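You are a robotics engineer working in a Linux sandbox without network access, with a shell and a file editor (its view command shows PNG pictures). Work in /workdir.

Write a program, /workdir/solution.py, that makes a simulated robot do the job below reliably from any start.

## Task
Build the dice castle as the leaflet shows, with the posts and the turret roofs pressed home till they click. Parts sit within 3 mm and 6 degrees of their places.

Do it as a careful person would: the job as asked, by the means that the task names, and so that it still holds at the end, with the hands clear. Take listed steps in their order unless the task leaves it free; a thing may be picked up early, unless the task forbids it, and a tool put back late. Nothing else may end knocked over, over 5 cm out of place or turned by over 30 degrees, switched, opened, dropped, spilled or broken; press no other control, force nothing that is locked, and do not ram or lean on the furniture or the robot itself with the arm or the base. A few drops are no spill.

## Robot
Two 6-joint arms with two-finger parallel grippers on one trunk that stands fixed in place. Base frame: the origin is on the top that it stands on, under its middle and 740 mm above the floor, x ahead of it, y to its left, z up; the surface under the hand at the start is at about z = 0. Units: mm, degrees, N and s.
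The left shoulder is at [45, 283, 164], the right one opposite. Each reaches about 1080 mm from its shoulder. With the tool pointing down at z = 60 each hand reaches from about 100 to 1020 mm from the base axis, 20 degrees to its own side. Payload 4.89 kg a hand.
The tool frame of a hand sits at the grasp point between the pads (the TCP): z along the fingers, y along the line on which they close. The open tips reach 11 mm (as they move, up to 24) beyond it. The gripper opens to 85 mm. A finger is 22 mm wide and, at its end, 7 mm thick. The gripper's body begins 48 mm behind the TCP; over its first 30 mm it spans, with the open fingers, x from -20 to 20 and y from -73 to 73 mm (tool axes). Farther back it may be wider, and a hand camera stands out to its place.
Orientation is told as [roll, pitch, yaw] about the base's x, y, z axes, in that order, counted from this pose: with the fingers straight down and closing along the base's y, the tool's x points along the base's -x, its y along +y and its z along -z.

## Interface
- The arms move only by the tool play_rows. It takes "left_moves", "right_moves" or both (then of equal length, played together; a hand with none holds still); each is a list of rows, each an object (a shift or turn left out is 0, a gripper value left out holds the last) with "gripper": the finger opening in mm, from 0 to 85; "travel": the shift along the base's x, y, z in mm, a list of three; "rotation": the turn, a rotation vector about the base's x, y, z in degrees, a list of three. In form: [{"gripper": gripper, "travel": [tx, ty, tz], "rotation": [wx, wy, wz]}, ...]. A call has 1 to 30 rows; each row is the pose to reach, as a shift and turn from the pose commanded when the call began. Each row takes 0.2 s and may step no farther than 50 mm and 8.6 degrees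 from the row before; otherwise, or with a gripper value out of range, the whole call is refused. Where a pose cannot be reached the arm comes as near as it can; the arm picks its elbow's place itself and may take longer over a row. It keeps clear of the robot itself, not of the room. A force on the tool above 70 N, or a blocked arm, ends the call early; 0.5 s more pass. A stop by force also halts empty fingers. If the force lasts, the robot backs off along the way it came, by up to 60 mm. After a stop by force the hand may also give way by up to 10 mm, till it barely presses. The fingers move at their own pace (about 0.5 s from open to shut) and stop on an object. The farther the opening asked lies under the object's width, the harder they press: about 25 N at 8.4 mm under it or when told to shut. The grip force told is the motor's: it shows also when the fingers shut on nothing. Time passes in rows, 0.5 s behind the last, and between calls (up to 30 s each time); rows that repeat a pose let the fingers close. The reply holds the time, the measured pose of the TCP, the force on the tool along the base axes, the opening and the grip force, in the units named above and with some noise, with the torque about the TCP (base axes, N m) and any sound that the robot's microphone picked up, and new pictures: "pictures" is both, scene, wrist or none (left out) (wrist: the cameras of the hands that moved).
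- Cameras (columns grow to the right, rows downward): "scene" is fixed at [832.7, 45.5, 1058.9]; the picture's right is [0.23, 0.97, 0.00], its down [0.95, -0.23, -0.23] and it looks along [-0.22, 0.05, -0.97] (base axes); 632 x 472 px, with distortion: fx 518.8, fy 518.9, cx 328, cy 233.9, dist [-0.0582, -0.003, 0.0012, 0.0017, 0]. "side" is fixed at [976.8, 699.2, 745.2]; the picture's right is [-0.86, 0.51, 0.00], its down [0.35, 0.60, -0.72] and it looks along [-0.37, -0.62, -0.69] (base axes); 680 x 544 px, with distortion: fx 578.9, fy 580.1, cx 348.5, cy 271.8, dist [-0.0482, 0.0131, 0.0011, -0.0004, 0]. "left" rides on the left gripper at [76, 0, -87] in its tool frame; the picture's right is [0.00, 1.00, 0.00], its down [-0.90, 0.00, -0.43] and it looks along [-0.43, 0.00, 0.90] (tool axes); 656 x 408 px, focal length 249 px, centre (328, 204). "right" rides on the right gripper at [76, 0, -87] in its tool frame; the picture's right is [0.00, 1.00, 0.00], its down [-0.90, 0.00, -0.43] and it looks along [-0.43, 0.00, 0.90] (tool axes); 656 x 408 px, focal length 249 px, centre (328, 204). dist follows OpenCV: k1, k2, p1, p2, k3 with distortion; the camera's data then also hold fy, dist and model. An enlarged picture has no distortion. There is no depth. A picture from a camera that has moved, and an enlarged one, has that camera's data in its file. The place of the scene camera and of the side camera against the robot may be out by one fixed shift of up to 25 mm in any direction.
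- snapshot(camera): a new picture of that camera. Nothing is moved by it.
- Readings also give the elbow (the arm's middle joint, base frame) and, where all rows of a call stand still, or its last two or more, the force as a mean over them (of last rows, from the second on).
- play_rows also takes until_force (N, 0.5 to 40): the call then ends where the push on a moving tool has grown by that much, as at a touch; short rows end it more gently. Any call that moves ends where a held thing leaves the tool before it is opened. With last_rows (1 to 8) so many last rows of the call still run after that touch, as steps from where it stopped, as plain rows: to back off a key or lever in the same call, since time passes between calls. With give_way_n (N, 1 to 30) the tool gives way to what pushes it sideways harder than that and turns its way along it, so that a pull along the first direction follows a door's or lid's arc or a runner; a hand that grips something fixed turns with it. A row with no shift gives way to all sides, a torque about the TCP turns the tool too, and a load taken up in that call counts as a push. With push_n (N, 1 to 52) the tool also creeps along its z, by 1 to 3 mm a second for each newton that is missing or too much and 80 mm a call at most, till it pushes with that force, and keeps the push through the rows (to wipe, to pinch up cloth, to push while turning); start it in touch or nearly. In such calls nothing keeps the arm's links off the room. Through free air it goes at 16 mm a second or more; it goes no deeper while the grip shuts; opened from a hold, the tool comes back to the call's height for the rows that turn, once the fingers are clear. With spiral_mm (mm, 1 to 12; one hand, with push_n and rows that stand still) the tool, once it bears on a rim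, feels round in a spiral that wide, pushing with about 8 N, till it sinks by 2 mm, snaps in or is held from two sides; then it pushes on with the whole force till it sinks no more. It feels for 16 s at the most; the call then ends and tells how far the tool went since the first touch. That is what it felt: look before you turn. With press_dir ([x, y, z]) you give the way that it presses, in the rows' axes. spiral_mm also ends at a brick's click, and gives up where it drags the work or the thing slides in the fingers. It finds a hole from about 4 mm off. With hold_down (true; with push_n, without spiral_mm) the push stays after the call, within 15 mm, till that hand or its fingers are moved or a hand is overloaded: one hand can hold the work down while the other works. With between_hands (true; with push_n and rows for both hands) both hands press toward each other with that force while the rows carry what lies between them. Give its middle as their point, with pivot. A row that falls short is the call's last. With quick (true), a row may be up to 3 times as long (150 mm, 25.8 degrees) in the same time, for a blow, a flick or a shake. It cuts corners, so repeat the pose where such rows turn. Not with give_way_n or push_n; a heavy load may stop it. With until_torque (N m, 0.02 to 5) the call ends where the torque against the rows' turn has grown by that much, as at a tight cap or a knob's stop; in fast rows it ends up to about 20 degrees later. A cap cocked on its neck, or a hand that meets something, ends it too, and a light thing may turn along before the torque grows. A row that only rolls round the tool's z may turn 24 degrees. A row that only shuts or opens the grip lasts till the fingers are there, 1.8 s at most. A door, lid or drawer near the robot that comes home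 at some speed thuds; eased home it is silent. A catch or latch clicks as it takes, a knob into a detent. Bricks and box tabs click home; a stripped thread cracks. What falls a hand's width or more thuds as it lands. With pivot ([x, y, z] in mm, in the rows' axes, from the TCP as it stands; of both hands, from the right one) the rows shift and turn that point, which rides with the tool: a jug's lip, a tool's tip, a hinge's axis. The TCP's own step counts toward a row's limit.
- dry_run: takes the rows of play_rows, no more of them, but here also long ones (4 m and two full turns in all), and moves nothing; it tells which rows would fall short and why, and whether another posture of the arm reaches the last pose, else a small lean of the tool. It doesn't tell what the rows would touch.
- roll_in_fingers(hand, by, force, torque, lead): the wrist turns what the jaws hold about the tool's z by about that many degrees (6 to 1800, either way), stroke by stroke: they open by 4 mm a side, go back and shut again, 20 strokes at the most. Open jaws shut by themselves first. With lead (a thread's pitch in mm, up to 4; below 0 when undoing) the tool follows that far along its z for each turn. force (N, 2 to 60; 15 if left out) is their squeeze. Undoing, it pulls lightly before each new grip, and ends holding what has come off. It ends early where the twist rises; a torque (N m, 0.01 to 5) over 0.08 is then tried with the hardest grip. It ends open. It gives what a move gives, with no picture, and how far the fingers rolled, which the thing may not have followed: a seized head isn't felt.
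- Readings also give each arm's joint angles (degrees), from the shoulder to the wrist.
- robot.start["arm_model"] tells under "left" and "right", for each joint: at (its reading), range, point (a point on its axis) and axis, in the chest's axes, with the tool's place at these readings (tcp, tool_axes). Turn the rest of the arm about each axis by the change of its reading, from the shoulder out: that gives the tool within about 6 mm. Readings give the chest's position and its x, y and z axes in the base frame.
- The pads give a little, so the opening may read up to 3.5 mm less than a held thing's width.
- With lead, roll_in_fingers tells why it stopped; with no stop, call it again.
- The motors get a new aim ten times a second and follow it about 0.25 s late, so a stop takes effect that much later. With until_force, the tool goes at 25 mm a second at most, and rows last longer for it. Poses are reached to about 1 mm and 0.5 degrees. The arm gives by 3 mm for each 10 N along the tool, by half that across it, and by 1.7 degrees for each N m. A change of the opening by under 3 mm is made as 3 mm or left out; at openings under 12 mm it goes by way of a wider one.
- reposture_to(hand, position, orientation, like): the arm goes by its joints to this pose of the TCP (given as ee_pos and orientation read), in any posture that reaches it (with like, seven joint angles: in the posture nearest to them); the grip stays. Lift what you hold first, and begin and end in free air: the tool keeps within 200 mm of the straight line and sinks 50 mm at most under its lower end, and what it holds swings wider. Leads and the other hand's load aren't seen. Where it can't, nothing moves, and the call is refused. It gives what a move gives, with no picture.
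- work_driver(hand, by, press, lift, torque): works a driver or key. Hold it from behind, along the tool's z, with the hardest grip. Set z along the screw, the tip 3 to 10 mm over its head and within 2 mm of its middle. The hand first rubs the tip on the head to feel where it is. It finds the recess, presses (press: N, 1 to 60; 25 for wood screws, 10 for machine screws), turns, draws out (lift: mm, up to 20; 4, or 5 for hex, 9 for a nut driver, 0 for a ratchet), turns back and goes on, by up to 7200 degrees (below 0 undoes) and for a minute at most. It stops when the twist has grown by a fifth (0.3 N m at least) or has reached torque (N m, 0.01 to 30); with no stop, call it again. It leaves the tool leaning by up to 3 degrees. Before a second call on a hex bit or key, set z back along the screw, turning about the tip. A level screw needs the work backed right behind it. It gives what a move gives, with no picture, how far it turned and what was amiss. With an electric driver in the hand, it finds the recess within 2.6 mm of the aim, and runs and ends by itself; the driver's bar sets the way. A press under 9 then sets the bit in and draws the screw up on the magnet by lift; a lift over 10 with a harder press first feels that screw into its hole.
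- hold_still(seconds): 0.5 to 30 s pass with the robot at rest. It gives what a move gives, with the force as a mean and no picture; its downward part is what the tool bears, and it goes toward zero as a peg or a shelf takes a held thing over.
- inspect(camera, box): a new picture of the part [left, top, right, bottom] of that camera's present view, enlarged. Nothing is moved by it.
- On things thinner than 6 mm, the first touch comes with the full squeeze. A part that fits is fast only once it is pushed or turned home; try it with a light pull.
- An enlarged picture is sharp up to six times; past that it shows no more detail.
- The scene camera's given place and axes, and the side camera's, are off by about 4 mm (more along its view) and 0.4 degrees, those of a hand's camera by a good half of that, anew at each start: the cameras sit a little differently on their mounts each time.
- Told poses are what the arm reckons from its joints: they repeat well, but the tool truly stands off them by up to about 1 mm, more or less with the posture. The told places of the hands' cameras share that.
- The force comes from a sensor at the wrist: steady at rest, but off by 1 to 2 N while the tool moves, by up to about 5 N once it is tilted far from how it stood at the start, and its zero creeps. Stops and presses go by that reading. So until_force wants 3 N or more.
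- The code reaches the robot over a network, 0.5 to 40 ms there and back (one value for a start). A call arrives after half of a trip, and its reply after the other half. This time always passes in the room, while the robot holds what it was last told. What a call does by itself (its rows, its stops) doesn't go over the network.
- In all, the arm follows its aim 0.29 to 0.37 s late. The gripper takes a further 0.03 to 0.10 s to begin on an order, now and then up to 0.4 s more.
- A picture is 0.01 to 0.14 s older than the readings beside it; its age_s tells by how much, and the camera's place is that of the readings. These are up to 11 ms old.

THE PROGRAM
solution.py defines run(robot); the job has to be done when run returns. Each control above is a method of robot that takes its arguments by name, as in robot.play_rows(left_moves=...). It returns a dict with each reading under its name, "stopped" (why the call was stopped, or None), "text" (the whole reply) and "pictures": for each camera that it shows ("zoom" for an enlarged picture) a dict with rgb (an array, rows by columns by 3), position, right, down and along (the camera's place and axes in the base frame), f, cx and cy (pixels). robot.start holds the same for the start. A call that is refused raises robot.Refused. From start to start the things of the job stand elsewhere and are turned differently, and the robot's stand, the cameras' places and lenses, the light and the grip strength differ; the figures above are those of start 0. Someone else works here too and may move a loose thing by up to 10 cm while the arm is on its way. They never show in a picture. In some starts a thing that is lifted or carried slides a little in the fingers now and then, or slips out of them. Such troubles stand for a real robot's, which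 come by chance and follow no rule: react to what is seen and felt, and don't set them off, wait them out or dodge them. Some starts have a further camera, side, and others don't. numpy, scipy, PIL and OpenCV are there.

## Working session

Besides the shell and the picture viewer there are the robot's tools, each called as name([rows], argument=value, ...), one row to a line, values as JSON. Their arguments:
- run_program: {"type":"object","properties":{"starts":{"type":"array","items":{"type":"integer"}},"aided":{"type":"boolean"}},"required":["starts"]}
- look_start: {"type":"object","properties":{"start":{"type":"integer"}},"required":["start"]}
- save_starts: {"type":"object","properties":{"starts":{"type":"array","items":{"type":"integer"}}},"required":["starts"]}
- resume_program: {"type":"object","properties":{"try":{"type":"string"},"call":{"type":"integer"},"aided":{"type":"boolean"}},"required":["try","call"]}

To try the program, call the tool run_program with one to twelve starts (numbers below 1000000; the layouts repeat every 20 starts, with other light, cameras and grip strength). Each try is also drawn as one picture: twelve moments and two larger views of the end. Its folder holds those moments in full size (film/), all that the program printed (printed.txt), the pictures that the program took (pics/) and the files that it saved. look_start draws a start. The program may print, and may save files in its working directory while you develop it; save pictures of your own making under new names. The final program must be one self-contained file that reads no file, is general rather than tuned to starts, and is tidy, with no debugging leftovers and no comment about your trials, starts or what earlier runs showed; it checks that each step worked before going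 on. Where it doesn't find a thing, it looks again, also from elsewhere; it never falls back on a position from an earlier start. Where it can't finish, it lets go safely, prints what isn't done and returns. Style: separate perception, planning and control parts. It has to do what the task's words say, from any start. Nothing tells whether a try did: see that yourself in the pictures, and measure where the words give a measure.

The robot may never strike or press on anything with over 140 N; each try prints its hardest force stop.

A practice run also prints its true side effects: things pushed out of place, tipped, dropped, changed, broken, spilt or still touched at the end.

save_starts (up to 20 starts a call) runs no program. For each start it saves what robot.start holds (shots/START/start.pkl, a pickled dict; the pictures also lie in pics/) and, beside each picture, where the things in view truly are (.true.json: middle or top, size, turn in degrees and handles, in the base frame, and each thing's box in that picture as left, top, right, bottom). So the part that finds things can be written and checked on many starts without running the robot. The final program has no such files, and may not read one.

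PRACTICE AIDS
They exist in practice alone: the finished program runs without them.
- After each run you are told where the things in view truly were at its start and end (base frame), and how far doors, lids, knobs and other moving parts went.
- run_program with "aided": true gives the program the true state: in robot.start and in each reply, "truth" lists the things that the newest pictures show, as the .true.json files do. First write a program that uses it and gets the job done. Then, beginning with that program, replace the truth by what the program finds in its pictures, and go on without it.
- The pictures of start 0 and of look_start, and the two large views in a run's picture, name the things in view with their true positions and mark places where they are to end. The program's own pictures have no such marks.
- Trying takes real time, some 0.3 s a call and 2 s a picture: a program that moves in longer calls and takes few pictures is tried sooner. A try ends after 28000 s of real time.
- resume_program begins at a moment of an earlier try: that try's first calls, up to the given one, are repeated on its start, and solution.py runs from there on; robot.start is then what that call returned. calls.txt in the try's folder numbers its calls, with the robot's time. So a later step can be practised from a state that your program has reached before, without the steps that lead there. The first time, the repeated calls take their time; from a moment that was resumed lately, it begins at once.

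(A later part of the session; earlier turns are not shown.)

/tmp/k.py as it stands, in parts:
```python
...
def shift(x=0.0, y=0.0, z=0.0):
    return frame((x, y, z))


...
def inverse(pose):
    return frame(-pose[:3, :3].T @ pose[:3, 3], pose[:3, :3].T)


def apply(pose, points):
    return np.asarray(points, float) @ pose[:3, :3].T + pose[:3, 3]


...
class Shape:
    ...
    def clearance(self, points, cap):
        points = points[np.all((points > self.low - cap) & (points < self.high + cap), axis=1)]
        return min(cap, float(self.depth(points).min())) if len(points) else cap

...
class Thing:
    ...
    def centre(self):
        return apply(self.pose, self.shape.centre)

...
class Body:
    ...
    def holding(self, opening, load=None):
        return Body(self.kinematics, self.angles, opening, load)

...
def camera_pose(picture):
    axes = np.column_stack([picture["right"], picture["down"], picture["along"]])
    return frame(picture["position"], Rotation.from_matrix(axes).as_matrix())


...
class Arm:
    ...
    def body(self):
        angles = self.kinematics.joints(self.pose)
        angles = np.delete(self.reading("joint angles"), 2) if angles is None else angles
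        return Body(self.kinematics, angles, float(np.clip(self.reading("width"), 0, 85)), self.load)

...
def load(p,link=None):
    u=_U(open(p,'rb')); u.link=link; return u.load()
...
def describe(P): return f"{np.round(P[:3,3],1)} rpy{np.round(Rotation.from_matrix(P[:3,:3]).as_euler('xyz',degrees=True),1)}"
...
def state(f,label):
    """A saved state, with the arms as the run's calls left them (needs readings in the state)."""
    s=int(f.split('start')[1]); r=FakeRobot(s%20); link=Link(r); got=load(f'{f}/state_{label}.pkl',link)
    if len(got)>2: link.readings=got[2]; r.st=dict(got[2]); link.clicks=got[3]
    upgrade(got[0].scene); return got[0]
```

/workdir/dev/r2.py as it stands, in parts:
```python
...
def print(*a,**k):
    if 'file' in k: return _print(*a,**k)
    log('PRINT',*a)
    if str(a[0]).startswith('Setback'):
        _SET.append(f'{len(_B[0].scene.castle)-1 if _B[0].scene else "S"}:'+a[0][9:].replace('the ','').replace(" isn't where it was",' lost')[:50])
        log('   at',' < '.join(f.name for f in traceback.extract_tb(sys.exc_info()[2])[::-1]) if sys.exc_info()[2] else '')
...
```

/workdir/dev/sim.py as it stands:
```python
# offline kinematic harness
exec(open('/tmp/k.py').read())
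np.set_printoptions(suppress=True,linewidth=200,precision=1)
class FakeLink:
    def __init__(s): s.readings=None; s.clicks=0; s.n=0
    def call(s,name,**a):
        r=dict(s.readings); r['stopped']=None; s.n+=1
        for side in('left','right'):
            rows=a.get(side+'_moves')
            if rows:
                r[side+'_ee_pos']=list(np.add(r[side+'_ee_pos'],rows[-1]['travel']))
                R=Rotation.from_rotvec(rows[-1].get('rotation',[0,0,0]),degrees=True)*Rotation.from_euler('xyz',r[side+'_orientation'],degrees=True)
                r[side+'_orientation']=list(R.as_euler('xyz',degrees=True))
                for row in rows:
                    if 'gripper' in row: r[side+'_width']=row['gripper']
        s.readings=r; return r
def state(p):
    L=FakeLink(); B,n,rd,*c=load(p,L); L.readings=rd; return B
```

View /tmp/m.png

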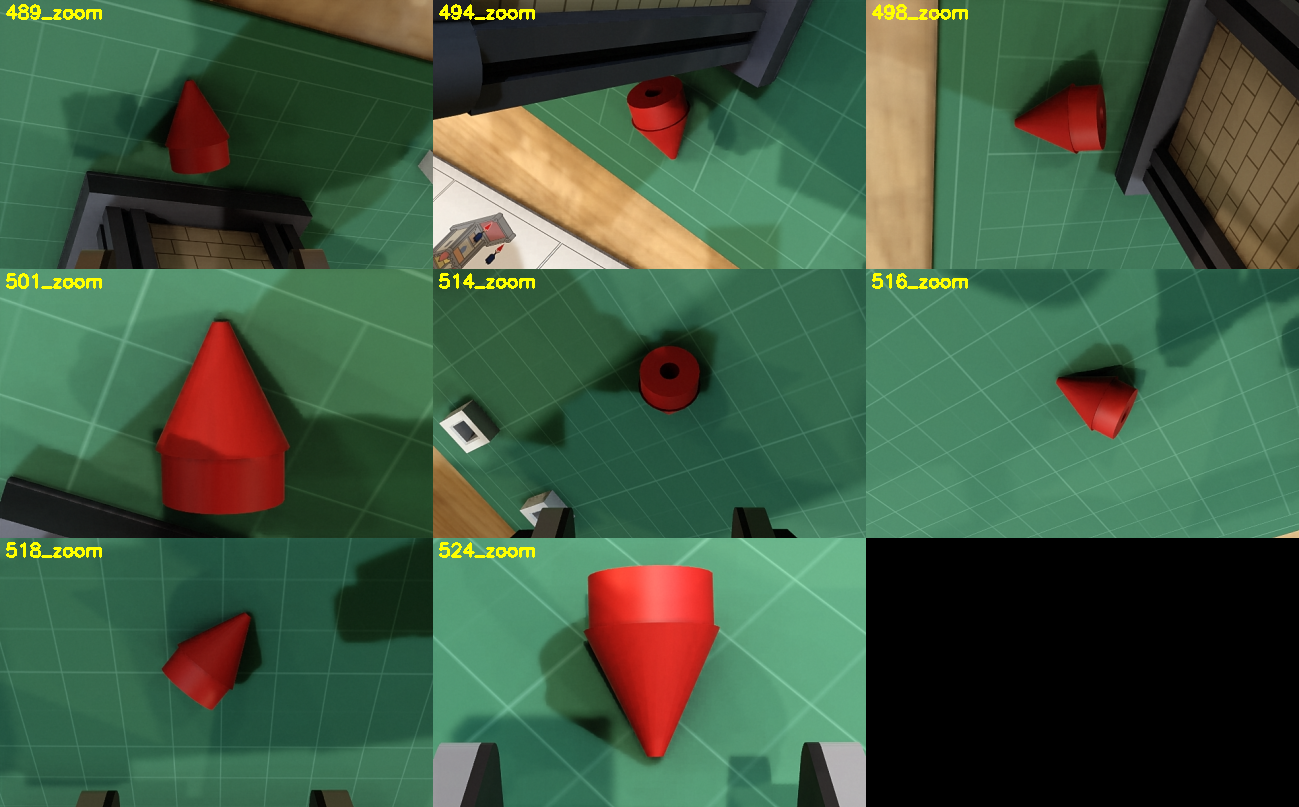

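resume_program(try="057_start94", call=440, aided=true)

```text
start 94: the program ran to its end; ended at 1014 s after 1 calls; force stops 0; side effects: none; picture: runs/059_start94/film.png
truly, at the start (base frame, mm): dice ramp middle [716.0, -195.0, 26.0], turned -92.0 degrees; battlement ring middle [403.0, -199.0, 16.0], turned -72.0 degrees; gate wall middle [501.0, 175.0, 56.0], turned 90.0 degrees; plain wall middle [501.0, 275.0, 56.0], turned 90.0 degrees; window wall middle [530.0, 359.0, 62.0], turned -180.0 degrees; window wall middle [530.0, 419.0, 62.0], turned -180.0 degrees; orange baffle middle [612.0, 354.0, 27.0], turned 6.0 degrees; yellow baffle middle [631.0, 285.0, 58.0], turned 90.0 degrees; banner middle [730.0, 185.0, 44.0], turned 90.0 degrees; banner middle [730.0, 285.0, 44.0], turned 90.0 degrees; corner post middle [500.0, -95.0, 71.0], turned 90.0 degrees; corner post middle [500.0, -160.0, 71.0], turned 90.0 degrees; corner post middle [500.0, -225.0, 71.0], turned 90.0 degrees; corner post middle [500.0, -290.0, 71.0], turned 90.0 degrees; turret roof middle [498.0, 16.0, 14.0], turned 177.0 degrees; turret roof middle [535.0, -244.0, 14.0], turned -74.0 degrees
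truly, at the end (base frame, mm): dice ramp middle [583.0, 35.0, 29.0], turned 90.0 degrees; battlement ring middle [584.0, 35.0, 145.0], turned 0.0 degrees; gate wall middle [619.0, 35.0, 70.0], turned 90.0 degrees; plain wall middle [547.0, 35.0, 70.0], turned 90.0 degrees; window wall middle [583.0, -1.0, 76.0], turned -179.0 degrees; window wall middle [583.0, 71.0, 76.0], turned -180.0 degrees; orange baffle middle [602.0, 35.0, 98.0], turned 90.0 degrees; yellow baffle middle [564.0, 34.0, 109.0], turned 90.0 degrees; banner middle [730.0, 185.0, 44.0], turned 90.0 degrees; banner middle [730.0, 285.0, 44.0], turned 90.0 degrees; corner post middle [547.0, -1.0, 75.0], turned 91.0 degrees; corner post middle [547.0, 71.0, 75.0], turned 90.0 degrees; corner post middle [619.0, 71.0, 75.0], turned 90.0 degrees; corner post middle [619.0, -1.0, 75.0], turned 91.0 degrees; turret roof middle [498.0, 16.0, 14.0], turned 177.0 degrees; turret roof middle [548.0, 71.0, 167.0], turned 128.0 degrees
['left_ee_pos: [618.6, -1.2, 217.9]', 'left_orientation: [-0.1, -0.1, 30.1]', 'left_wrist_force: [0.0, 0.8, 0.6]', 'left_width: 0.0', 'right_ee_pos: [746.1, -196.0, 355.8]', 'right_orientation: [-0.2, 0.0, 0.3]', 'right_wrist_force: [-0.9, 1.1, -0.5]', 'right_width: 38.0']
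[('battle', [584.0, 35.0, 145.0], 0), ('corner', [547.0, -1.0, 75.0], 0), ('corner', [547.0, 71.0, 75.0], 0), ('corner', [619.0, 71.0, 75.0], 0), ('corner', [619.0, -1.0, 75.0], 0), ('turret', [498.0, 16.0, 14.0], 115), ('turret', [548.0, 71.0, 167.0], 0)]
```

```bash
cd /workdir; sed -n '/STEP 13/,/STEP 15/p' runs/058_start94/log.txt | grep -E "plan |PUSH" | cut -c1-150; cat > /tmp/t6.py <<'E'
src=open('/workdir/dev/mc.py').read().split("if __name__")[0]; exec(src)
B=state('/workdir/runs/058_start94/state_15.pkl'); sc=B.scene; C=B.crew
old=state('/workdir/runs/058_start94/state_12.pkl').scene
t=[x for x in old.loose if x.kind is ROOF and abs(x.centre[0]-498)<15][0]; sc.loose=[x for x in sc.loose if x.kind is not ROOF]+[t]
room=sc.room(without=[t])
for n in (489,494,498,501):
    j=json.load(open(f'/workdir/runs/057_start94/pics/{n}_zoom.json')); cam=camera_pose(j)
    for s,a in C.arms.items():
        tool=cam@inverse(a.mount); b=a.body.holding(39).at(tool)
        if b: print(n,s,describe(tool),'z',tool[:3,2].round(2),'x',tool[:3,0].round(2),b.angles.round(),'gap',round(room.gap(b,30),1))
j=json.load(open(f'/workdir/runs/057_start94/pics/501_zoom.json')); cam=camera_pose(j)
for s,a in C.arms.items():
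    tool=cam@inverse(a.mount)@shift(z=HOVER)
    for h in (0,12,25,50,75,100,125,150,175):
        b=a.body.holding(25).at(shift(z=h)@tool)
        if b: print(s,h,'hand-tower',round(b.solids[0][0].clearance(apply(inverse(b.tool),room.tower),30),1),'links',round(np.min(cdist(b.centres,room.tower)-b.radii[:,None]),1))
E
python3 /tmp/t6.py
```

```text
[  586]   plan roof [511.8  21.9  21.6] rpy[-172.8   64.9   30.2] truth-model [ 0.2 -0.2 -0.6] tilt 115 turn None 6.9 r10w25_r11
[  618]   plan roof [ 617.3 -205.2   21.3] rpy[178.2  65.1 115.4] truth-model [-89.3 -25.4  -0.3] tilt 115 turn None 3.7 r55w25>r60
[  682]   plan roof [ 536.7 -229.1   21.6] rpy[141.3  57.2  37.1] truth-model [ 0.8 -0.1 -0.6] tilt 115 turn None 5.9 r55w25>r60
489 left [472.8 -24.  131.7] rpy[ 165.7   15.8 -162.9] z [ 0.2  0.3 -0.9] x [-0.9 -0.3 -0.3] [ 43.  25.  93. 113. 111.  62.] gap 23.8
489 right [476.4 -22.2 131. ] rpy[ 166.    15.9 -163. ] z [ 0.2  0.3 -0.9] x [-0.9 -0.3 -0.3] [ 25.  11. 120. 148.  78.   8.] gap 26.4
494 left [504.8 -64.6 129.5] rpy[-142.4    2.3   23.4] z [-0.3  0.6 -0.8] x [ 0.9  0.4 -0. ] [  41.   49.   50.   64.  104. -112.] gap 29.9
494 right [500.9 -65.1 128. ] rpy[-142.1    2.4   23.3] z [-0.3  0.6 -0.8] x [ 0.9  0.4 -0. ] [ 10.  17. 109. 113.  54. 163.] gap 29.0
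498 left [454.6  30.6 148.4] rpy[161.4  24.9  93.6] z [ 0.3 -0.4 -0.9] x [-0.1  0.9 -0.4] [ 26.   6. 129. 164.  79. -54.] gap 1.8
498 right [455.6  26.6 148.3] rpy[161.7  25.   93.5] z [ 0.3 -0.4 -0.9] x [-0.1  0.9 -0.4] [ 47.  23.  96. 116. 120. 131.] gap 23.1
501 left [488.1  10.2  90.4] rpy[-179.9   10.1 -158.2] z [ 0.2  0.1 -1. ] x [-0.9 -0.4 -0.2] [ 34.  21. 107. 134.  98.  56.] gap 21.8
501 right [491.7  11.8  89.1] rpy[-179.7   10.2 -158.2] z [ 0.2  0.1 -1. ] x [-0.9 -0.4 -0.2] [ 33.  21. 108. 139.  92.  11.] gap 18.2
left 0 hand-tower 13.4 links 84.0
left 12 hand-tower 13.3 links 93.0
left 25 hand-tower 12.8 links 103.3
left 50 hand-tower 13.0 links 123.8
left 75 hand-tower 12.7 links 145.3
left 100 hand-tower 11.9 links 167.6
left 125 hand-tower 13.0 links 190.5
left 150 hand-tower 12.2 links 213.7
left 175 hand-tower 17.5 links 237.3
right 0 hand-tower 9.8 links 81.0
right 12 hand-tower 9.6 links 90.1
right 25 hand-tower 9.2 links 100.5
right 50 hand-tower 9.4 links 121.1
right 75 hand-tower 9.0 links 142.8
right 100 hand-tower 8.3 links 165.2
right 125 hand-tower 9.9 links 188.1
right 150 hand-tower 10.0 links 211.5
right 175 hand-tower 15.5 links 235.1
```

```bash
cd /workdir; ls src dev runs | head -100; wc -l src/*.py
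```

```text
dev:
build.sh
bycall.py
data.py
dbg.py
dbg2.py
drop.py
drops.txt
e1.py
e2.py
e3.py
e4.py
ed.py
exp.py
few.py
final_v1.py
final_v2.py
flip.py
hooks.py
kin.py
kitp.py
leaflets.pkl
lg.sh
lib0.py
lib1.py
mc.py
mk.sh
probe.py
px.py
r1.py
r10.py
r2.py
r3.py
r4.py
r5.py
r6.py
r7.py
r8.py
r9.py
rect.py
resume.txt
shapefit.py
sim.py
trace.py
upto.txt
x1.py
x1.txt

runs:
002_start10
003_start10
004_start10
005_start10
006_start10
007_start0
007_start14
007_start18
007_start2
007_start3
007_start8
008_start0
008_start11
008_start13
008_start5
009_start16
009_start19
009_start2
009_start31
009_start4
009_start6
009_start7
009_start9
010_start5
010_start7
011_start5
012_start3
012_start5
012_start7
012_start8
013_start8
014_start8
015_start8
016_start8
017_start8
018_start8
019_start8
020_start0
020_start2
021_start0
022_start22
022_start23
022_start26
022_start27
023_start40
023_start44
023_start49
023_start51
023_start53
023_start59
024_start30
    89 src/a_geometry.py
   122 src/b_shapes.py
   178 src/c_kit.py
   284 src/d_fit.py
   397 src/e_find.py
   321 src/f_plan.py
   313 src/g_choose.py
   232 src/h_control.py
   164 src/i_job.py
   188 src/j_survey.py
   182 src/k_fetch.py
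   175 src/l_fit.py
   123 src/m_build.py
  2768 total
```

```bash
cd /workdir; cat src/f_plan.py
```

```text
# ======================================================================================
# Planning: the arms' kinematics, free room, and routes
# ======================================================================================

class Kinematics:
    """Closed-form model of one six-joint arm; a left arm is handled as a mirrored right one."""

    def __init__(self, model, chest):
        point, axis = np.array(model["point"]) + chest, np.array(model["axis"])
        self.mirror = np.diag([1.0, np.sign(axis[0][2]), 1.0, 1.0])
        self.foot = apply(self.mirror, point[0])
        self.limits = np.delete(np.array(model["range"]), 2, axis=0)
        across = lambda a, b, along: np.linalg.norm(np.cross(point[a] - point[b], unit(axis[along])))
        self.upper, self.fore, self.neck = across(3, 1, 1), across(4, 3, 1), across(6, 5, 6)
        self.offset = abs((point[5] - point[0]) @ axis[1])
        self.shoulder = abs((point[1] - point[0]) @ axis[1])
        self.tool = abs((np.array(model["tcp"]) + chest - point[5]) @ axis[6])

    def joints(self, pose):
        """Joint angles for a tool pose with the elbow up, or None where it is out of reach."""
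        pose = self.mirror @ pose @ np.diag([1.0, self.mirror[1, 1], 1.0, 1.0])
        x_tool, z_tool = pose[:3, 0], pose[:3, 2]
        wrist = pose[:3, 3] - self.tool * z_tool - self.foot
        radius = np.hypot(wrist[0], wrist[1])
        if radius <= self.offset:
            return None
        pan = np.arctan2(wrist[1], wrist[0]) - np.arcsin(self.offset / radius)
        out, inward = np.array([np.cos(pan), np.sin(pan), 0]), np.array([-np.sin(pan), np.cos(pan), 0])
        swing = np.arccos(np.clip(z_tool @ inward, -1, 1))
        neck = unit(np.cross(z_tool, inward))
        knuckle = wrist - self.neck * neck
        reach, height = knuckle @ out, knuckle[2]
        bend = (reach ** 2 + height ** 2 - self.upper ** 2 - self.fore ** 2) / (2 * self.upper * self.fore)
        if abs(bend) >= 1:
            return None
        elbow = np.arccos(bend)
        lift = np.arctan2(reach, height) - np.arctan2(self.fore * np.sin(elbow), self.upper + self.fore * bend)
        pitch = lift + elbow - np.arctan2(-neck[2], neck @ out)
        roll = np.arctan2(x_tool @ np.cross(neck, z_tool), -x_tool @ neck)
        angles = np.degrees([pan, lift, elbow, pitch, swing, roll])
        angles[3] = (angles[3] - self.limits[3, 0]) % 360 + self.limits[3, 0]
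        return angles

    def chain(self, angles):
        """The tool pose and the corners of the arm's links, from the shoulder to the wrist."""
        pan, lift, elbow, pitch, swing, roll = np.radians(angles)
        out, inward = np.array([np.cos(pan), np.sin(pan), 0]), np.array([-np.sin(pan), np.cos(pan), 0])
        lean = lambda angle: out * np.sin(angle) + Z * np.cos(angle)
        neck = lean(lift + elbow - pitch + np.pi / 2)
        bend = self.foot + self.upper * lean(lift)
        knuckle = bend + self.fore * lean(lift + elbow)
        wrist = knuckle + self.offset * inward + self.neck * neck
        z_tool = inward * np.cos(swing) + np.cross(inward, neck) * np.sin(swing)
        x_tool = np.cross(neck, z_tool) * np.sin(roll) - neck * np.cos(roll)
        pose = frame(wrist + self.tool * z_tool, np.column_stack([x_tool, np.cross(z_tool, x_tool), z_tool]))
        corners = [self.foot + self.shoulder * inward, bend + self.shoulder * inward, bend, knuckle,
                   knuckle + self.offset * inward, wrist]
        return self.mirror @ pose @ np.diag([1.0, self.mirror[1, 1], 1.0, 1.0]), apply(self.mirror, corners)

    def reach(self, pose):
        """Joint angles for a pose that keeps well off the limits and singularities, else None."""
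        angles = self.joints(pose)
        if angles is None or np.any(angles < self.limits[:, 0] + 5) or np.any(angles > self.limits[:, 1] - 5):
            return None
        return angles if angles[2] > 22 and 18 < angles[4] < 162 else None

    def leg(self, start, end):
        """The joint angles for each share of a move: in a straight line if it is a pure lift, else joint by joint."""
        first, last = self.chain(start)[0], self.chain(end)[0]
        if np.allclose(first[:2], last[:2], atol=1e-3):
            return lambda share: self.joints(blend(first, last, share))
        return lambda share: start + share * (end - start)

    def between(self, corners, step):
        """Joint angles along a route, about a step apart."""
        return [angles for start, end in zip(corners, corners[1:])
                for angles in map(self.leg(start, end), np.linspace(0, 1, int(stride(start, end) / step) + 2))]


@functools.lru_cache(maxsize=None)
def rod_shape(length, radius):
    return Shape([lathe([(radius, -0.8 * radius), (radius, length + 0.8 * radius)], sides=8)])


def fingertip(opening):
    """How far the finger tips reach beyond the TCP."""
    return float(np.sqrt(57.5 ** 2 - (opening / 2 - 5.7) ** 2) - 33)


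@functools.lru_cache(maxsize=None)
def hand_shape(opening, with_camera=True):
    half, tip = opening / 2, fingertip(opening)
    solids = [box((-20, 20), (-74, 74), (-100, -48)), lathe([(41, -300), (41, -97)], sides=12)]
    if with_camera:
        solids.append(box((36, 103), (-17, 17), (-137, -81)))
    for side in (-1, 1):
        across = lambda inner, outer: (side * inner, side * outer)
        solids += [box((-11, 11), across(half, half + 7.5), (tip - 37.5, tip)),
                   box((-9, 9), across(half + 7, half + 14), (tip - 40, tip - 6)),
                   box((-14.5, 14.5), across(half + 2, half + 34), (tip - 54, tip - 36)),
                   box((-20, 20), across(half + 2, half / 2 + 55), (-52, tip - 48))]
    return Shape(solids, skin_step=10)


class Body:
    """An arm at some joint angles: its links as rows of balls, its hand, and the thing in it (posed in the tool)."""

    BALLS = block_diag(*(np.linspace((1, 0), (0, 1), count) for count in (3, 7, 7, 3, 11, 4, 4, 2)))
    UPPER_ARM, WRIST = np.s_[:17], np.s_[31:]

    def __init__(self, kinematics, angles, opening, load=None):
        self.kinematics, self.angles, self.opening, self.load = kinematics, angles, opening, load
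        self.tool, (shoulder, upper, elbow, fore, knuckle, wrist) = kinematics.chain(angles)
        inward, middle = unit(elbow - upper), (shoulder + upper) / 2
        self.links = np.array([         # both ends of each, with the radii there
            [(*shoulder + 50 * inward, 62), (*shoulder - 22 * inward, 62)], [(*shoulder, 46), (*middle, 46)],
            [(*middle, 46), (*upper + 30 * inward, 64)], [(*upper - 22 * inward, 60), (*elbow, 60)],
            [(*elbow, 46), (*fore, 46)], [(*fore + 20 * inward, 44), (*knuckle, 44)],
            [(*knuckle + 22 * unit(knuckle - wrist), 44), (*wrist, 44)],
            [(*wrist, 44), (*wrist - 20 * self.tool[:3, 2], 44)]])
        balls = self.BALLS @ self.links.reshape(-1, 4)
        self.centres, self.radii = balls[:, :3], balls[:, 3]
        self.solids = [(hand_shape(round(opening)), self.tool)]
        if load:
            self.solids.append((load.shape, self.tool @ load.pose))

    def at(self, pose):
        """The same arm with its tool at that pose, or None where it can't reach."""
        angles = self.kinematics.reach(pose)
        return None if angles is None else self.bent(angles)

    def bent(self, angles):
        return Body(self.kinematics, angles, self.opening, self.load)

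    def holding(self, opening, load=None):
        return Body(self.kinematics, self.angles, opening, load)

    def skin(self):
        return np.vstack([apply(pose, shape.skin) for shape, pose in self.solids])

    @property
    def lowest(self):
        return min(apply(pose, shape.vertices)[:, 2].min() for shape, pose in self.solids)

    def screens(self, own_camera=False):
        """The arm as (shape, pose) pairs that stand in a camera's way."""
        rods = [(rod_shape(round(float(np.linalg.norm(end - start))), radius), shift(*start) @ align(Z, end - start))
                for (start, end), radius in zip(self.links[:, :, :3], self.links[:, 0, 3])]
        return [(hand_shape(round(self.opening), not own_camera), self.tool)] + rods

    def trespasses(self):
        """Whether the links come into the room that the other arm needs even when it is turned aside."""
        aside = turned_aside(self.kinematics)
        return np.min(cdist(self.centres, aside.centres * (1, -1, 1)) - self.radii[:, None] - aside.radii) < 70

    def gap_to(self, other, cap):
        """The free distance to the other arm; links keep farther apart than hands."""
        radii = self.radii.copy()
        radii[self.UPPER_ARM] = 66
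        links = np.min(cdist(self.centres, other.centres) - radii[:, None] - radii)
        if links > 400:
            return cap
        hands = [np.min(cdist(a.skin[::3], b.centres) - radii) for a, b in ((self, other), (other, self))]
        tips = [shape.clearance(apply(inverse(pose), other.skin), cap + 5) for shape, pose in self.solids]
        return min(links - 30, min(hands) - 20, min(tips) - 5)


@functools.lru_cache(maxsize=None)
def turned_aside(kinematics):
    return Body(kinematics, np.array([-20, 10, 90, 100, 90, 0]), 0)


class Room:
    """What an arm has to keep clear of: the table, the things on it, and the other arm."""

    CLUTTER = 16        # the height of flat things that may lie about the mat
    FURNITURE = 85      # the height of what may stand beside the table, past the mat's ends

    def __init__(self, mat, leaflet, things, tower, other=None):
        self.mat, self.other = mat, other
        self.tower = np.vstack([apply(thing.pose, thing.shape.skin) for thing in tower] + [np.empty((0, 3))])
        self.board = apply(leaflet.pose, leaflet.shape.skin) if leaflet else np.full((1, 3), 1e4)
        self.points = np.vstack([apply(thing.pose, thing.shape.skin) for thing in things] + [self.board])
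        self.tree, self.board_tree = cKDTree(self.points), cKDTree(self.board)

    def gap_of(self, shape, pose, cap):
        """The free distance (at most cap) between a posed shape and the table or anything on it."""
        corners = apply(pose, shape.vertices)
        low, high = corners.min(axis=0) - cap, corners.max(axis=0) + cap
        gap = min(cap, np.min(corners[:, 2] - self.mat.height(corners)) + 0.7) if low[2] < MAT_THICKNESS else cap
        near = self.points[np.all((self.points > low) & (self.points < high), axis=1)]
        return shape.clearance(apply(inverse(pose), near), gap) if gap > 0 else gap

    def headroom(self, points, floor):
        """How high points are over a floor that rises past the mat's ends."""
        past = np.abs(apply(inverse(self.mat.pose), points)[:, 1]) - self.mat.half[1]
        return points[:, 2] - np.clip(past - 30, floor, self.FURNITURE)

    def gap(self, body, cap):
        """The free distance (at most cap) round an arm, less the extra room that its links need."""
        centres, radii = body.centres[body.UPPER_ARM.stop:], body.radii[body.UPPER_ARM.stop:]
        distances = self.tree.query(centres, distance_upper_bound=80 + cap)[0]
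        distances = np.minimum(distances, self.headroom(centres, MAT_THICKNESS))
        corners, own = body.solids[0][0].vertices, np.s_[:body.WRIST.start + 3]
        hand = apply(body.tool, corners)
        gap = min(cap, np.min(distances - radii) - 10, np.min(cdist(hand, body.centres[own]) - body.radii[own]),
                  self.headroom(hand[corners[:, 2] < -80], self.CLUTTER).min())
        for shape, pose in body.solids:
            gap = self.gap_of(shape, pose, gap) if gap > 0 else gap
        return min(gap, body.gap_to(self.other, gap)) if self.other and gap > 0 else gap

    def brush(self, body):
        """How far the upper arm comes into the room that it should leave to the leaflet."""
        distances = self.board_tree.query(body.centres[body.UPPER_ARM], distance_upper_bound=100)[0]
        return max(0.0, np.max(body.radii[body.UPPER_ARM] + 8 - distances))

    def crowding(self, body):
        """How far the hand comes into the room that it should leave to the tower, whose catches pop at a touch."""
        shape, pose = body.solids[0]
        return 8 - shape.clearance(apply(inverse(pose), self.tower), 8)

    def route(self, body, goal):
        """Joint angles to go through, from where the arm is to the goal pose; None if no way is found."""
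        end = body.at(goal)
        return end and Passage(self, body, end).route()


JOINT_LEVERS = np.radians([600, 550, 450, 250, 200, 90])    # about how far the hand moves for a degree of each


def stride(start, end):
    """Roughly how far the hand and the links move between two sets of joint angles."""
    return float(np.abs(end - start) @ JOINT_LEVERS)


class Passage:
    """The search for a way between two postures.

    A way keeps a margin, or near its ends what the ends have. Away from them it leads over the top of everything,
    since things may have been moved since they were seen.
    """

    MARGIN, HEIGHTS = 14, (165, 205, 270, 340)

    def __init__(self, room, start, end):
        self.room, self.ends, self.kinematics = room, (start, end), start.kinematics
        self.gaps = [room.gap(body, self.MARGIN) for body in self.ends]
        self.lows = [body.lowest for body in self.ends]
        self.brush = max(map(room.brush, self.ends))

    def is_free(self, angles):
        body = self.ends[0].bent(angles)
        offsets = [body.tool[:3, 3] - end.tool[:3, 3] for end in self.ends]
        need = min(gap + 0.12 * max(np.linalg.norm(offset) - 40, 0) for gap, offset in zip(self.gaps, offsets))
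        floor = min(low - 15 + 1.5 * max(np.hypot(*offset[:2]) - 40, 0) for low, offset in zip(self.lows, offsets))
        return (body.lowest >= min(floor, 135) and self.room.brush(body) <= self.brush + 3
                and self.room.gap(body, self.MARGIN) >= min(need, self.MARGIN) - 1.5)

    def passable(self, corners):
        return all(map(self.is_free, np.random.default_rng(0).permutation(self.kinematics.between(corners, 16))))

    def lifts(self, index):
        """Ways straight up from one end, to each of the heights, as far as they are free."""
        body, ways = self.ends[index], []
        for height in self.HEIGHTS:
            top = self.kinematics.reach(shift(z=max(height - self.lows[index], 0)) @ body.tool)
            is_open = top is not None and self.passable([ways[-1][-1] if ways else body.angles, top])
            ways.append([body.angles, top] if is_open else ways[-1] if ways else [body.angles])
        return ways

    def route(self):
        start, end = self.ends
        if np.hypot(*(end.tool - start.tool)[:2, 3]) < 80 and self.passable([start.angles, end.angles]):
            return [start.angles, end.angles]
        trees = [self.lifts(0), self.lifts(1)]
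        for out, back in zip(*trees):
            if self.passable([out[-1], back[-1]]):
                return out + back[::-1]
        return self._explore([tree + [[body.angles]] for tree, body in zip(trees, self.ends)])

    def _explore(self, trees):
        """Grows a tree of free ways from each end, toward random postures and toward each other, till they meet."""
        dice, (start, end) = np.random.default_rng(0), self.ends
        for attempt in range(500):
            target = dice.normal(start.angles + dice.uniform() * (end.angles - start.angles), (14, 16, 18, 30, 30, 50))
            target = self.kinematics.reach(self.kinematics.chain(target)[0])
            if target is not None:
                first = self._grow(trees[attempt % 2], target)
                second = self._grow(trees[1 - attempt % 2], first[-1])
                if np.allclose(first[-1], second[-1]):
                    return self._shortened((first + second[-2::-1])[::1 - 2 * (attempt % 2)])
        return None

    def _grow(self, tree, target):
        way = min(tree, key=lambda way: stride(way[-1], target))
        free = list(itertools.takewhile(self.is_free, self.kinematics.between([way[-1], target], 16)[1:]))
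        if free:
            tree.append(way := way + free[-1:])
        return way

    def _shortened(self, corners):
        for index in range(len(corners) - 1, 1, -1):
            if self.passable([corners[0], corners[index]]):
                return corners[:1] + self._shortened(corners[index:])
        return corners[:1] + self._shortened(corners[1:]) if len(corners) > 2 else corners


def keeps_off(body, others, gap):
    return all(body.gap_to(other, gap) >= gap for other in others)


def parking_places(body, room):
    """Free postures high over an arm's own end of the mat, the nearest first."""
    side = np.sign(body.centres[0, 1])
    places = [body.at(shift(*room.mat.spot(x, side * y, z)) @ HAND_DOWN)
              for x, y, z in itertools.product((-0.8, 0, 0.8), (0.55, 0.8, 1.05, 1.3), (270, 350))]
    places = sorted(filter(None, places), key=lambda place: stride(body.angles, place.angles))
    return (place for place in places if room.brush(place) == 0 and room.gap(place, 30) >= 30)
```

```bash
cd /workdir; cat src/g_choose.py
```

```text
# ======================================================================================
# Planning: how to hold a part, how to get it to its seat, and where to look from
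# ======================================================================================

Hold = collections.namedtuple("Hold", "width opening tool cost skims")  # tool: the tool's pose in the part's frame
Reach = collections.namedtuple("Reach", "side hold pose cost")          # pose: the part's, as the hand meets it
HOVER = 55      # how far from a grip the hand stops to look
LIFT = 25       # how far a part is drawn straight up when taken


@functools.lru_cache(maxsize=None)
def holds(kind):
    """Every way to hold a part: each grip at each lean and depth, with the camera on either side."""
    found = []
    for (rank, grip), lean, side in itertools.product(enumerate(kind.grips), range(-165, 181, 15), (1, -1)):
        opening = int(np.clip(grip.width + 14, 28, 85))
        pointing, closing = apply(turn(grip.closing, lean), grip.pointing), side * np.asarray(grip.closing)
        for shallow, depth in enumerate(grip.depths):
            tool = frame(grip.middle + (depth - fingertip(grip.width)) * pointing,
                         np.column_stack([np.cross(closing, pointing), closing, pointing]))
            is_square = depth >= 0 or lean % 180 == 0       # leaning tips that barely reach would slip off
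            if is_square and hand_shape(opening).clearance(apply(inverse(tool), kind.shape.skin), 5) > 4:
                found.append(Hold(grip.width, opening, tool, rank + 0.4 * shallow + abs(lean) / 900, depth < 0))
    return found


def lean_cost(tool):
    return (np.degrees(np.arccos(np.clip(-tool[..., 2, 2], -1, 1))) / 55) ** 2


def posture_cost(room, body):
    """Straining postures cost more; one that may touch the leaflet is the last resort."""
    brush = np.inf if body.trespasses() else room.brush(body)
    strain = max(abs(body.angles[5]) - 100, 0) / 100 + max(45 - body.angles[2], 0) / 30
    return strain + (0.15 * brush if brush < 8 else 12 + 0.3 * brush if brush < 45 else np.inf)


class Meetings:
    """The ways in which the hands can meet a part at a pose (or its twins), to take it or to leave it there.

    Swivels are the turns about the vertical that the closing fingers may give a part that is taken.
    Where the pose is the part's seat, comes_from is the pose that it has now.
    """

    def __init__(self, room, bodies, kind, pose, rise, swivels=(0,), comes_from=None):
        self.room, self.bodies, self.kind, self.pose, self.rise = room, bodies, kind, pose, rise
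        twins = [pose @ symmetry for symmetry in kind.symmetries]
        if kind.is_round and abs(pose[2, 2]) < 0.9:         # a round thing on its side is held with y level
            twins = [pose @ turn(Z, np.degrees(np.arctan2(pose[2, 1], pose[2, 0])) + half) for half in (0, 180)]
        centre = apply(pose, kind.shape.centre)
        self.poses = np.array([nudged(twin, np.array([0, 0, 0, 0, 0, angle]), centre)
                               for angle in swivels for twin in twins])
        self.swivels = np.repeat(swivels, len(twins))
        self.costs = np.array([lean_cost(self.poses @ hold.tool) for hold in holds(kind)])
        self.costs += (self.swivels != 0) * 1.5 + np.abs(self.swivels) / 30
        self.is_seat = comes_from is not None
        if self.is_seat:
            self.costs += [0.002 * gap_between(twin, comes_from)[1] for twin in self.poses]
        self._best = {}

    def bound(self, index):
        return self.costs[index].min()

    def best(self, side, index):
        """The cheapest Reach for a hand with the hold of that number, or None."""
        if (side, index) not in self._best:
            best, hold = None, holds(self.kind)[index]
            for twin in np.argsort(self.costs[index]):
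                if best and self.costs[index, twin] > best.cost - 0.2:
                    break
                tool = self.poses[twin] @ hold.tool
                if tool[2, 2] < 0.1 and not (self.swivels[twin] and self._fouls(hold, tool)):
                    cost = self.costs[index, twin] + self.effort(side, hold, tool)
                    best = Reach(side, hold, self.poses[twin], cost) if cost < (best.cost if best else np.inf) else best
            self._best[side, index] = best
        return self._best[side, index]

    def _fouls(self, hold, tool):
        """Whether a swivelled hand would land on the part, or has too slight a hold of it to turn it."""
        skin = apply(inverse(tool) @ self.pose, self.kind.shape.skin)
        return hold.skims or hand_shape(hold.opening).clearance(skin, 4) < 3

    def effort(self, side, hold, tool):
        """The cost of the posture; infinite unless the open hand can come and go and the part can rise freely."""
        if self.room.gap_of(hand_shape(hold.width), tool, 2) < 1.4:
            return np.inf
        costs = []
        for opening, stop in ((hold.opening, tool), (hold.opening, tool @ shift(z=-HOVER)),
                              (hold.width, shift(z=self.rise) @ tool), (hold.width, shift(z=self.rise / 2) @ tool),
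                              (hold.opening, tool @ shift(z=-12)), (hold.opening, tool @ shift(z=-30))):
            body = self.bodies[side].holding(opening).at(stop)
            gap = self.room.gap(body, 6) if body else 0
            if gap < 1.4:
                return np.inf
            crowding = 0 if self.is_seat else self.room.crowding(body)
            costs.append(posture_cost(self.room, body) + 0.08 * (6 - gap) + 0.15 * crowding ** 2)
        return max(costs)


Plan = collections.namedtuple("Plan", "cost take give receive leave stopover", defaults=(None,) * 4)


def cost_of(plan):
    return plan.cost if plan else np.inf


def plan_carry(source, target, limit=np.inf):
    """One hand takes the part and leaves it at the target."""
    best, options = None, holds(source.kind)
    bounds = [hold.cost + source.bound(index) + target.bound(index) for index, hold in enumerate(options)]
    for index, side in itertools.product(np.argsort(bounds), source.bodies):
        if bounds[index] >= (best.cost if best else limit):
            break
        take = source.best(side, index)
        leave = take and target.best(side, index)
        if leave and (cost := take.cost + leave.cost + take.hold.cost) < (best.cost if best else limit):
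            best = Plan(cost, take, leave=leave)
    return best


def plan_regrip(source, target, limit):
    """One hand puts the part down on a free spot of the mat, at best such that it can be carried on to the target."""
    best, uncertain = None, 9       # the cost that is expected where the way on takes more than that
    meetings = lambda pose: Meetings(source.room, source.bodies, source.kind, pose, source.rise)
    for release, rest in itertools.islice(stopovers(source.kind, source.pose, source.room), 64):
        if first := plan_carry(source, meetings(release), limit - 2):
            onward = min(cost_of(plan_carry(meetings(rest), target, min(limit - 2 - first.cost, uncertain))), uncertain)
            if first.cost + onward + 2 < limit:
                best = first._replace(cost=first.cost + onward + 2, stopover=rest)
                limit = best.cost - 1
                if best.cost < 5:
                    break
    return best


def free_spots(room, near, radius):
    """Spots of the mat that lie well apart, those that are freest and nearest first."""
    spots = np.array([room.mat.spot(x, y) for x in np.linspace(-0.8, 0.8, 9) for y in np.linspace(-0.9, 0.9, 25)])
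    freedom = np.minimum(room.tree.query(spots)[0], room.mat.margin(spots)).clip(max=radius + 70)
    chosen = []
    for index in np.argsort(0.1 * np.linalg.norm(spots - near, axis=1) - freedom):
        if freedom[index] > 32 and all(np.linalg.norm(spots[index] - other) > 55 for other in chosen):
            chosen.append(spots[index])
    return chosen


def has_room(room, shape, pose):
    """Whether a shape at this pose is all over the mat, and well clear of the other things."""
    is_over_mat = room.mat.margin(apply(pose, shape.vertices)).min() > 8
    return is_over_mat and shape.clearance(apply(inverse(pose), room.points), 14) >= 14


def set_on(spot, shape, pose):
    """The pose with these axes in which a shape touches the spot's level, centred over it."""
    pose = frame(axes=pose[:3, :3])
    return shift(*spot - (*apply(pose, shape.centre)[:2], apply(pose, shape.vertices)[:, 2].min())) @ pose


def stopovers(kind, pose, room):
    """Where a part may be let go to rest upright, or as it does now: pairs of its poses before and after."""
    rests = [rest for rest, shape in kind.rests if shape is kind.shape]
    likeness = lambda rest: max((pose @ symmetry)[2, :3] @ rest[2, :3] for symmetry in kind.symmetries)
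    rests = [rest for rest in rests if rest[2, 2] > 0.99 > likeness(rest)] + [max(rests, key=likeness)]
    for spot, rest in itertools.product(free_spots(room, pose[:3, 3], kind.shape.radius), rests):
        lean = turn(Y, kind.rights if rest[2, 2] > 0.99 else 0)
        for heading in range(0, 360, 45):
            before, after = (set_on(spot, kind.shape, turn(Z, heading) @ axes) for axes in (lean @ rest, rest))
            if has_room(room, kind.shape, after):
                yield before, after


def dumping_places(part, held, room):
    """Poses in which a part (held so in the tool) touches a free spot of the mat; the lowest first."""
    shape, spots = part.shape, free_spots(room, part.centre, part.shape.radius)
    leant = [set_on(np.zeros(3), shape, turn(Y, lean) @ HAND_DOWN @ held) for lean in (0, 40, -40, 60, -60, 75, -75)]
    leant.sort(key=lambda pose: apply(pose, shape.centre)[2] // 8)
    for axes, spot, heading in itertools.product(leant, spots, range(0, 360, 45)):
        if has_room(room, shape, pose := set_on(spot, shape, turn(Z, heading) @ axes)):
            yield pose


Push = collections.namedtuple("Push", "cost side start slide")      # start: the tool's pose, RUN_UP short of the thing
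RUN_UP = 7


def plan_push(room, bodies, thing):
    """How shut fingers can slide a hemmed-in thing to where it can be gripped, or at least lies freer; or None."""
    skin, best = apply(thing.pose, thing.shape.skin), None
    margin = min(room.mat.margin(thing.centre) - 8, 10) if room.mat.height(thing.centre) else -np.inf
    for azimuth in range(0, 360, 15):
        for distance in (20, 35, 55, 80, 110):
            slide = distance * bearing(azimuth, 0)
            poses = [shift(*share * slide + 3 * Z) @ thing.pose for share in np.linspace(0.2, 1, 5)]
            is_free = all(room.gap_of(thing.shape, pose, 2) > 0.5 for pose in poses)
            push = is_free and room.mat.margin(thing.centre + slide) > margin and push_along(room, bodies, thing, slide)
            if not push:
                break
            cost = push.cost + 0.03 * distance + 0.2 * max(45 - room.tree.query(skin + slide)[0].min(), 0)
            there = Meetings(room, bodies, thing.kind, shift(*slide) @ thing.pose, LIFT)
            cost += min(cost_of(plan_carry(there, there, cost_of(best) - cost)), 60)
            best = min(best, push._replace(cost=cost), key=cost_of)
    return best


def push_along(room, bodies, thing, slide):
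    """The easiest Push, with a hand as upright and as near to a thing's middle as may be, for a slide; or None."""
    skin, way, best = apply(thing.pose, thing.shape.skin), unit(slide), None
    across, heading = np.cross(Z, way), turn(Z, np.degrees(np.arctan2(way[1], way[0])))
    floor = max(skin[:, 2].min() - 2, room.mat.height(skin, 25).max())
    leans = [lean * bearing(azimuth, 0) for lean in (22, 42) for azimuth in range(0, 360, 45)]
    leans = [0 * Z] + [lean for lean in leans if lean[1] < 31]      # leaning far over the thing would pin it down
    for share, lean, roll in itertools.product((0, 0.15, -0.15, 0.3, -0.3), leans, range(0, 360, 45)):
        axes = heading @ turn(lean) @ turn(Z, roll) @ HAND_DOWN
        aim, least = thing.centre + share * np.ptp(skin @ across) * across, 15 * abs(share) + lean_cost(axes)
        touch = first_touch(axes, (*aim[:2], floor + 0.5), way, thing) if least < cost_of(best) else None
        if touch is not None:
            offsets = [rise * Z - RUN_UP * way for rise in (0, 20, HOVER)] + list(np.linspace(slide / 5, slide, 5))
            tools = [shift(*offset + Z) @ touch for offset in offsets]
            for side, body in bodies.items():
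                push = Push(least + path_cost(room, body.holding(0), tools), side, tools[0], slide)
                best = min(best, push, key=cost_of)
    return best


def first_touch(axes, aim, way, thing):
    """The pose in which shut fingers, whose lowest edge heads for an aim this way, meet a thing squarely; or None."""
    hand, tips = hand_shape(0), apply(axes, square(1, z=fingertip(0)) * (11, 7.5, 1))
    arrived = shift(*aim - tips[tips[:, 2] < tips[:, 2].min() + 0.1].mean(axis=0)) @ axes

    def gap(short):
        local = inverse(shift(*-short * way) @ arrived) @ thing.pose
        return min(hand.clearance(apply(local, thing.shape.skin), 40),
                   thing.shape.clearance(apply(inverse(local), hand.skin), 40))

    short = 120
    while short > 0 and (free := gap(short)) > 1.5:
        short -= free - 0.5
    return shift(*-short * way) @ arrived if short > 0 and gap(short + RUN_UP) > 0.75 * RUN_UP else None


def path_cost(room, body, tools):
    """What the hardest of some tool poses costs an arm; infinite unless all are free."""
    cost = 0
    for tool in tools:
        stop = room.gap_of(body.solids[0][0], tool, 2) > 1.4 and body.at(tool)
        if not stop or room.gap(stop, 2) < 1.4:
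            return np.inf
        cost = max(cost, posture_cost(room, stop) + 0.15 * room.crowding(stop) ** 2)
    return cost


def plan_handover(source, target):
    """One hand takes the part and hands it to the other in free air, which leaves it at the target."""
    kind, bodies = source.kind, source.bodies
    reaches = lambda meetings: sorted(filter(None, itertools.starmap(
        meetings.best, itertools.product(bodies, range(len(holds(kind)))))), key=lambda r: r.cost + r.hold.cost)
    pairs = [(take.cost + take.hold.cost + leave.cost + leave.hold.cost, take, leave)
             for take, leave in itertools.product(reaches(source)[:60], reaches(target)[:60])
             if take.side != leave.side]
    for cost, take, leave in sorted(pairs, key=lambda pair: pair[0])[:400]:
        for symmetry in kind.symmetries:
            giving = take.hold._replace(tool=symmetry @ take.hold.tool)
            pose = hands_agree(giving, leave.hold) and meeting_pose(source.room, bodies, take.side, giving, leave)
            if isinstance(pose, np.ndarray):
                return Plan(cost + 3, take, take._replace(pose=pose @ symmetry), leave._replace(pose=pose), leave)
    return None


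def hands_agree(giving, taking):
    """Whether two hands can hold a part together, and come and go, without touching."""
    if angle_between(giving.tool[:3, 2], taking.tool[:3, 2]) < 70:
        return False
    stages = [(giving.width, 0, taking.opening, 20), (giving.width, 0, taking.opening, 0),
              (giving.width, 0, taking.width, 0), (giving.opening, 0, taking.width, 0),
              (giving.opening, 20, taking.width, 0)]
    return all(hand_shape(first).clearance(apply(shift(z=a) @ inverse(giving.tool) @ taking.tool @ shift(z=-b),
                                                 hand_shape(second).skin), 10) > 6.5 for first, a, second, b in stages)


def meeting_pose(room, bodies, side, giving, leave):
    """A part's pose in free air at which both hands can hold it, coming from above and from their own sides."""
    a, b = -giving.tool[:3, 2], -leave.hold.tool[:3, 2]
    across = unit(a - b)
    up = unit(a + b + 1e-3 * giving.tool[:3, 0])
    upright = frame(axes=np.array([np.cross(across, up), across, up]))
    options, spots = [], [room.mat.spot(x, y, 270) for x in (0, 0.7) for y in (0, -0.25, 0.25)]
    for spot, heading, lean in itertools.product(spots, (0, 30, -30, 60, -60), (0, -30, 30, -60)):
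        pose = shift(*spot) @ turn(Y, lean) @ turn(Z, heading + (0 if side == "left" else 180)) @ upright
        pair = [[bodies[hand].holding(hold.opening).at(pose @ hold.tool @ shift(z=-back)) for back in (0, HOVER)]
                for hand, hold in ((side, giving), (leave.side, leave.hold))]
        every = pair[0] + pair[1]
        if all(every) and all(room.gap(body, 25) > 24 for body in every) and pair[0][0].gap_to(pair[1][0], 5) > 2:
            options.append((sum(posture_cost(room, body) + lean_cost(body.tool) for body in every), len(options), pose))
    return min(options)[2] if options else None


def viewpoints(body, mount, target, directions, distances):
    """Postures (the easiest first) that put the camera at these directions and distances from a target.

    The target then shows in the part of the picture that the fingers leave free.
    """
    options = []
    for (rank, direction), (step, distance) in itertools.product(enumerate(directions), enumerate(distances)):
        for dip, roll in itertools.product((4, 15, 26), range(0, 360, 30)):
            camera = shift(*(target + distance * direction)) @ align(Z, -direction) @ turn(Z, roll) @ turn(X, -dip)
            tool = camera @ inverse(mount)
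            angles = body.kinematics.reach(tool) if tool[2, 2] < 0.1 else None
            if angles is not None:
                cost = lean_cost(tool) + stride(body.angles, angles) / 700 + 0.3 * (rank + step) + abs(dip - 15) / 40
                options.append((cost, len(options), angles))
    return (body.bent(angles) for _, _, angles in sorted(options))
```

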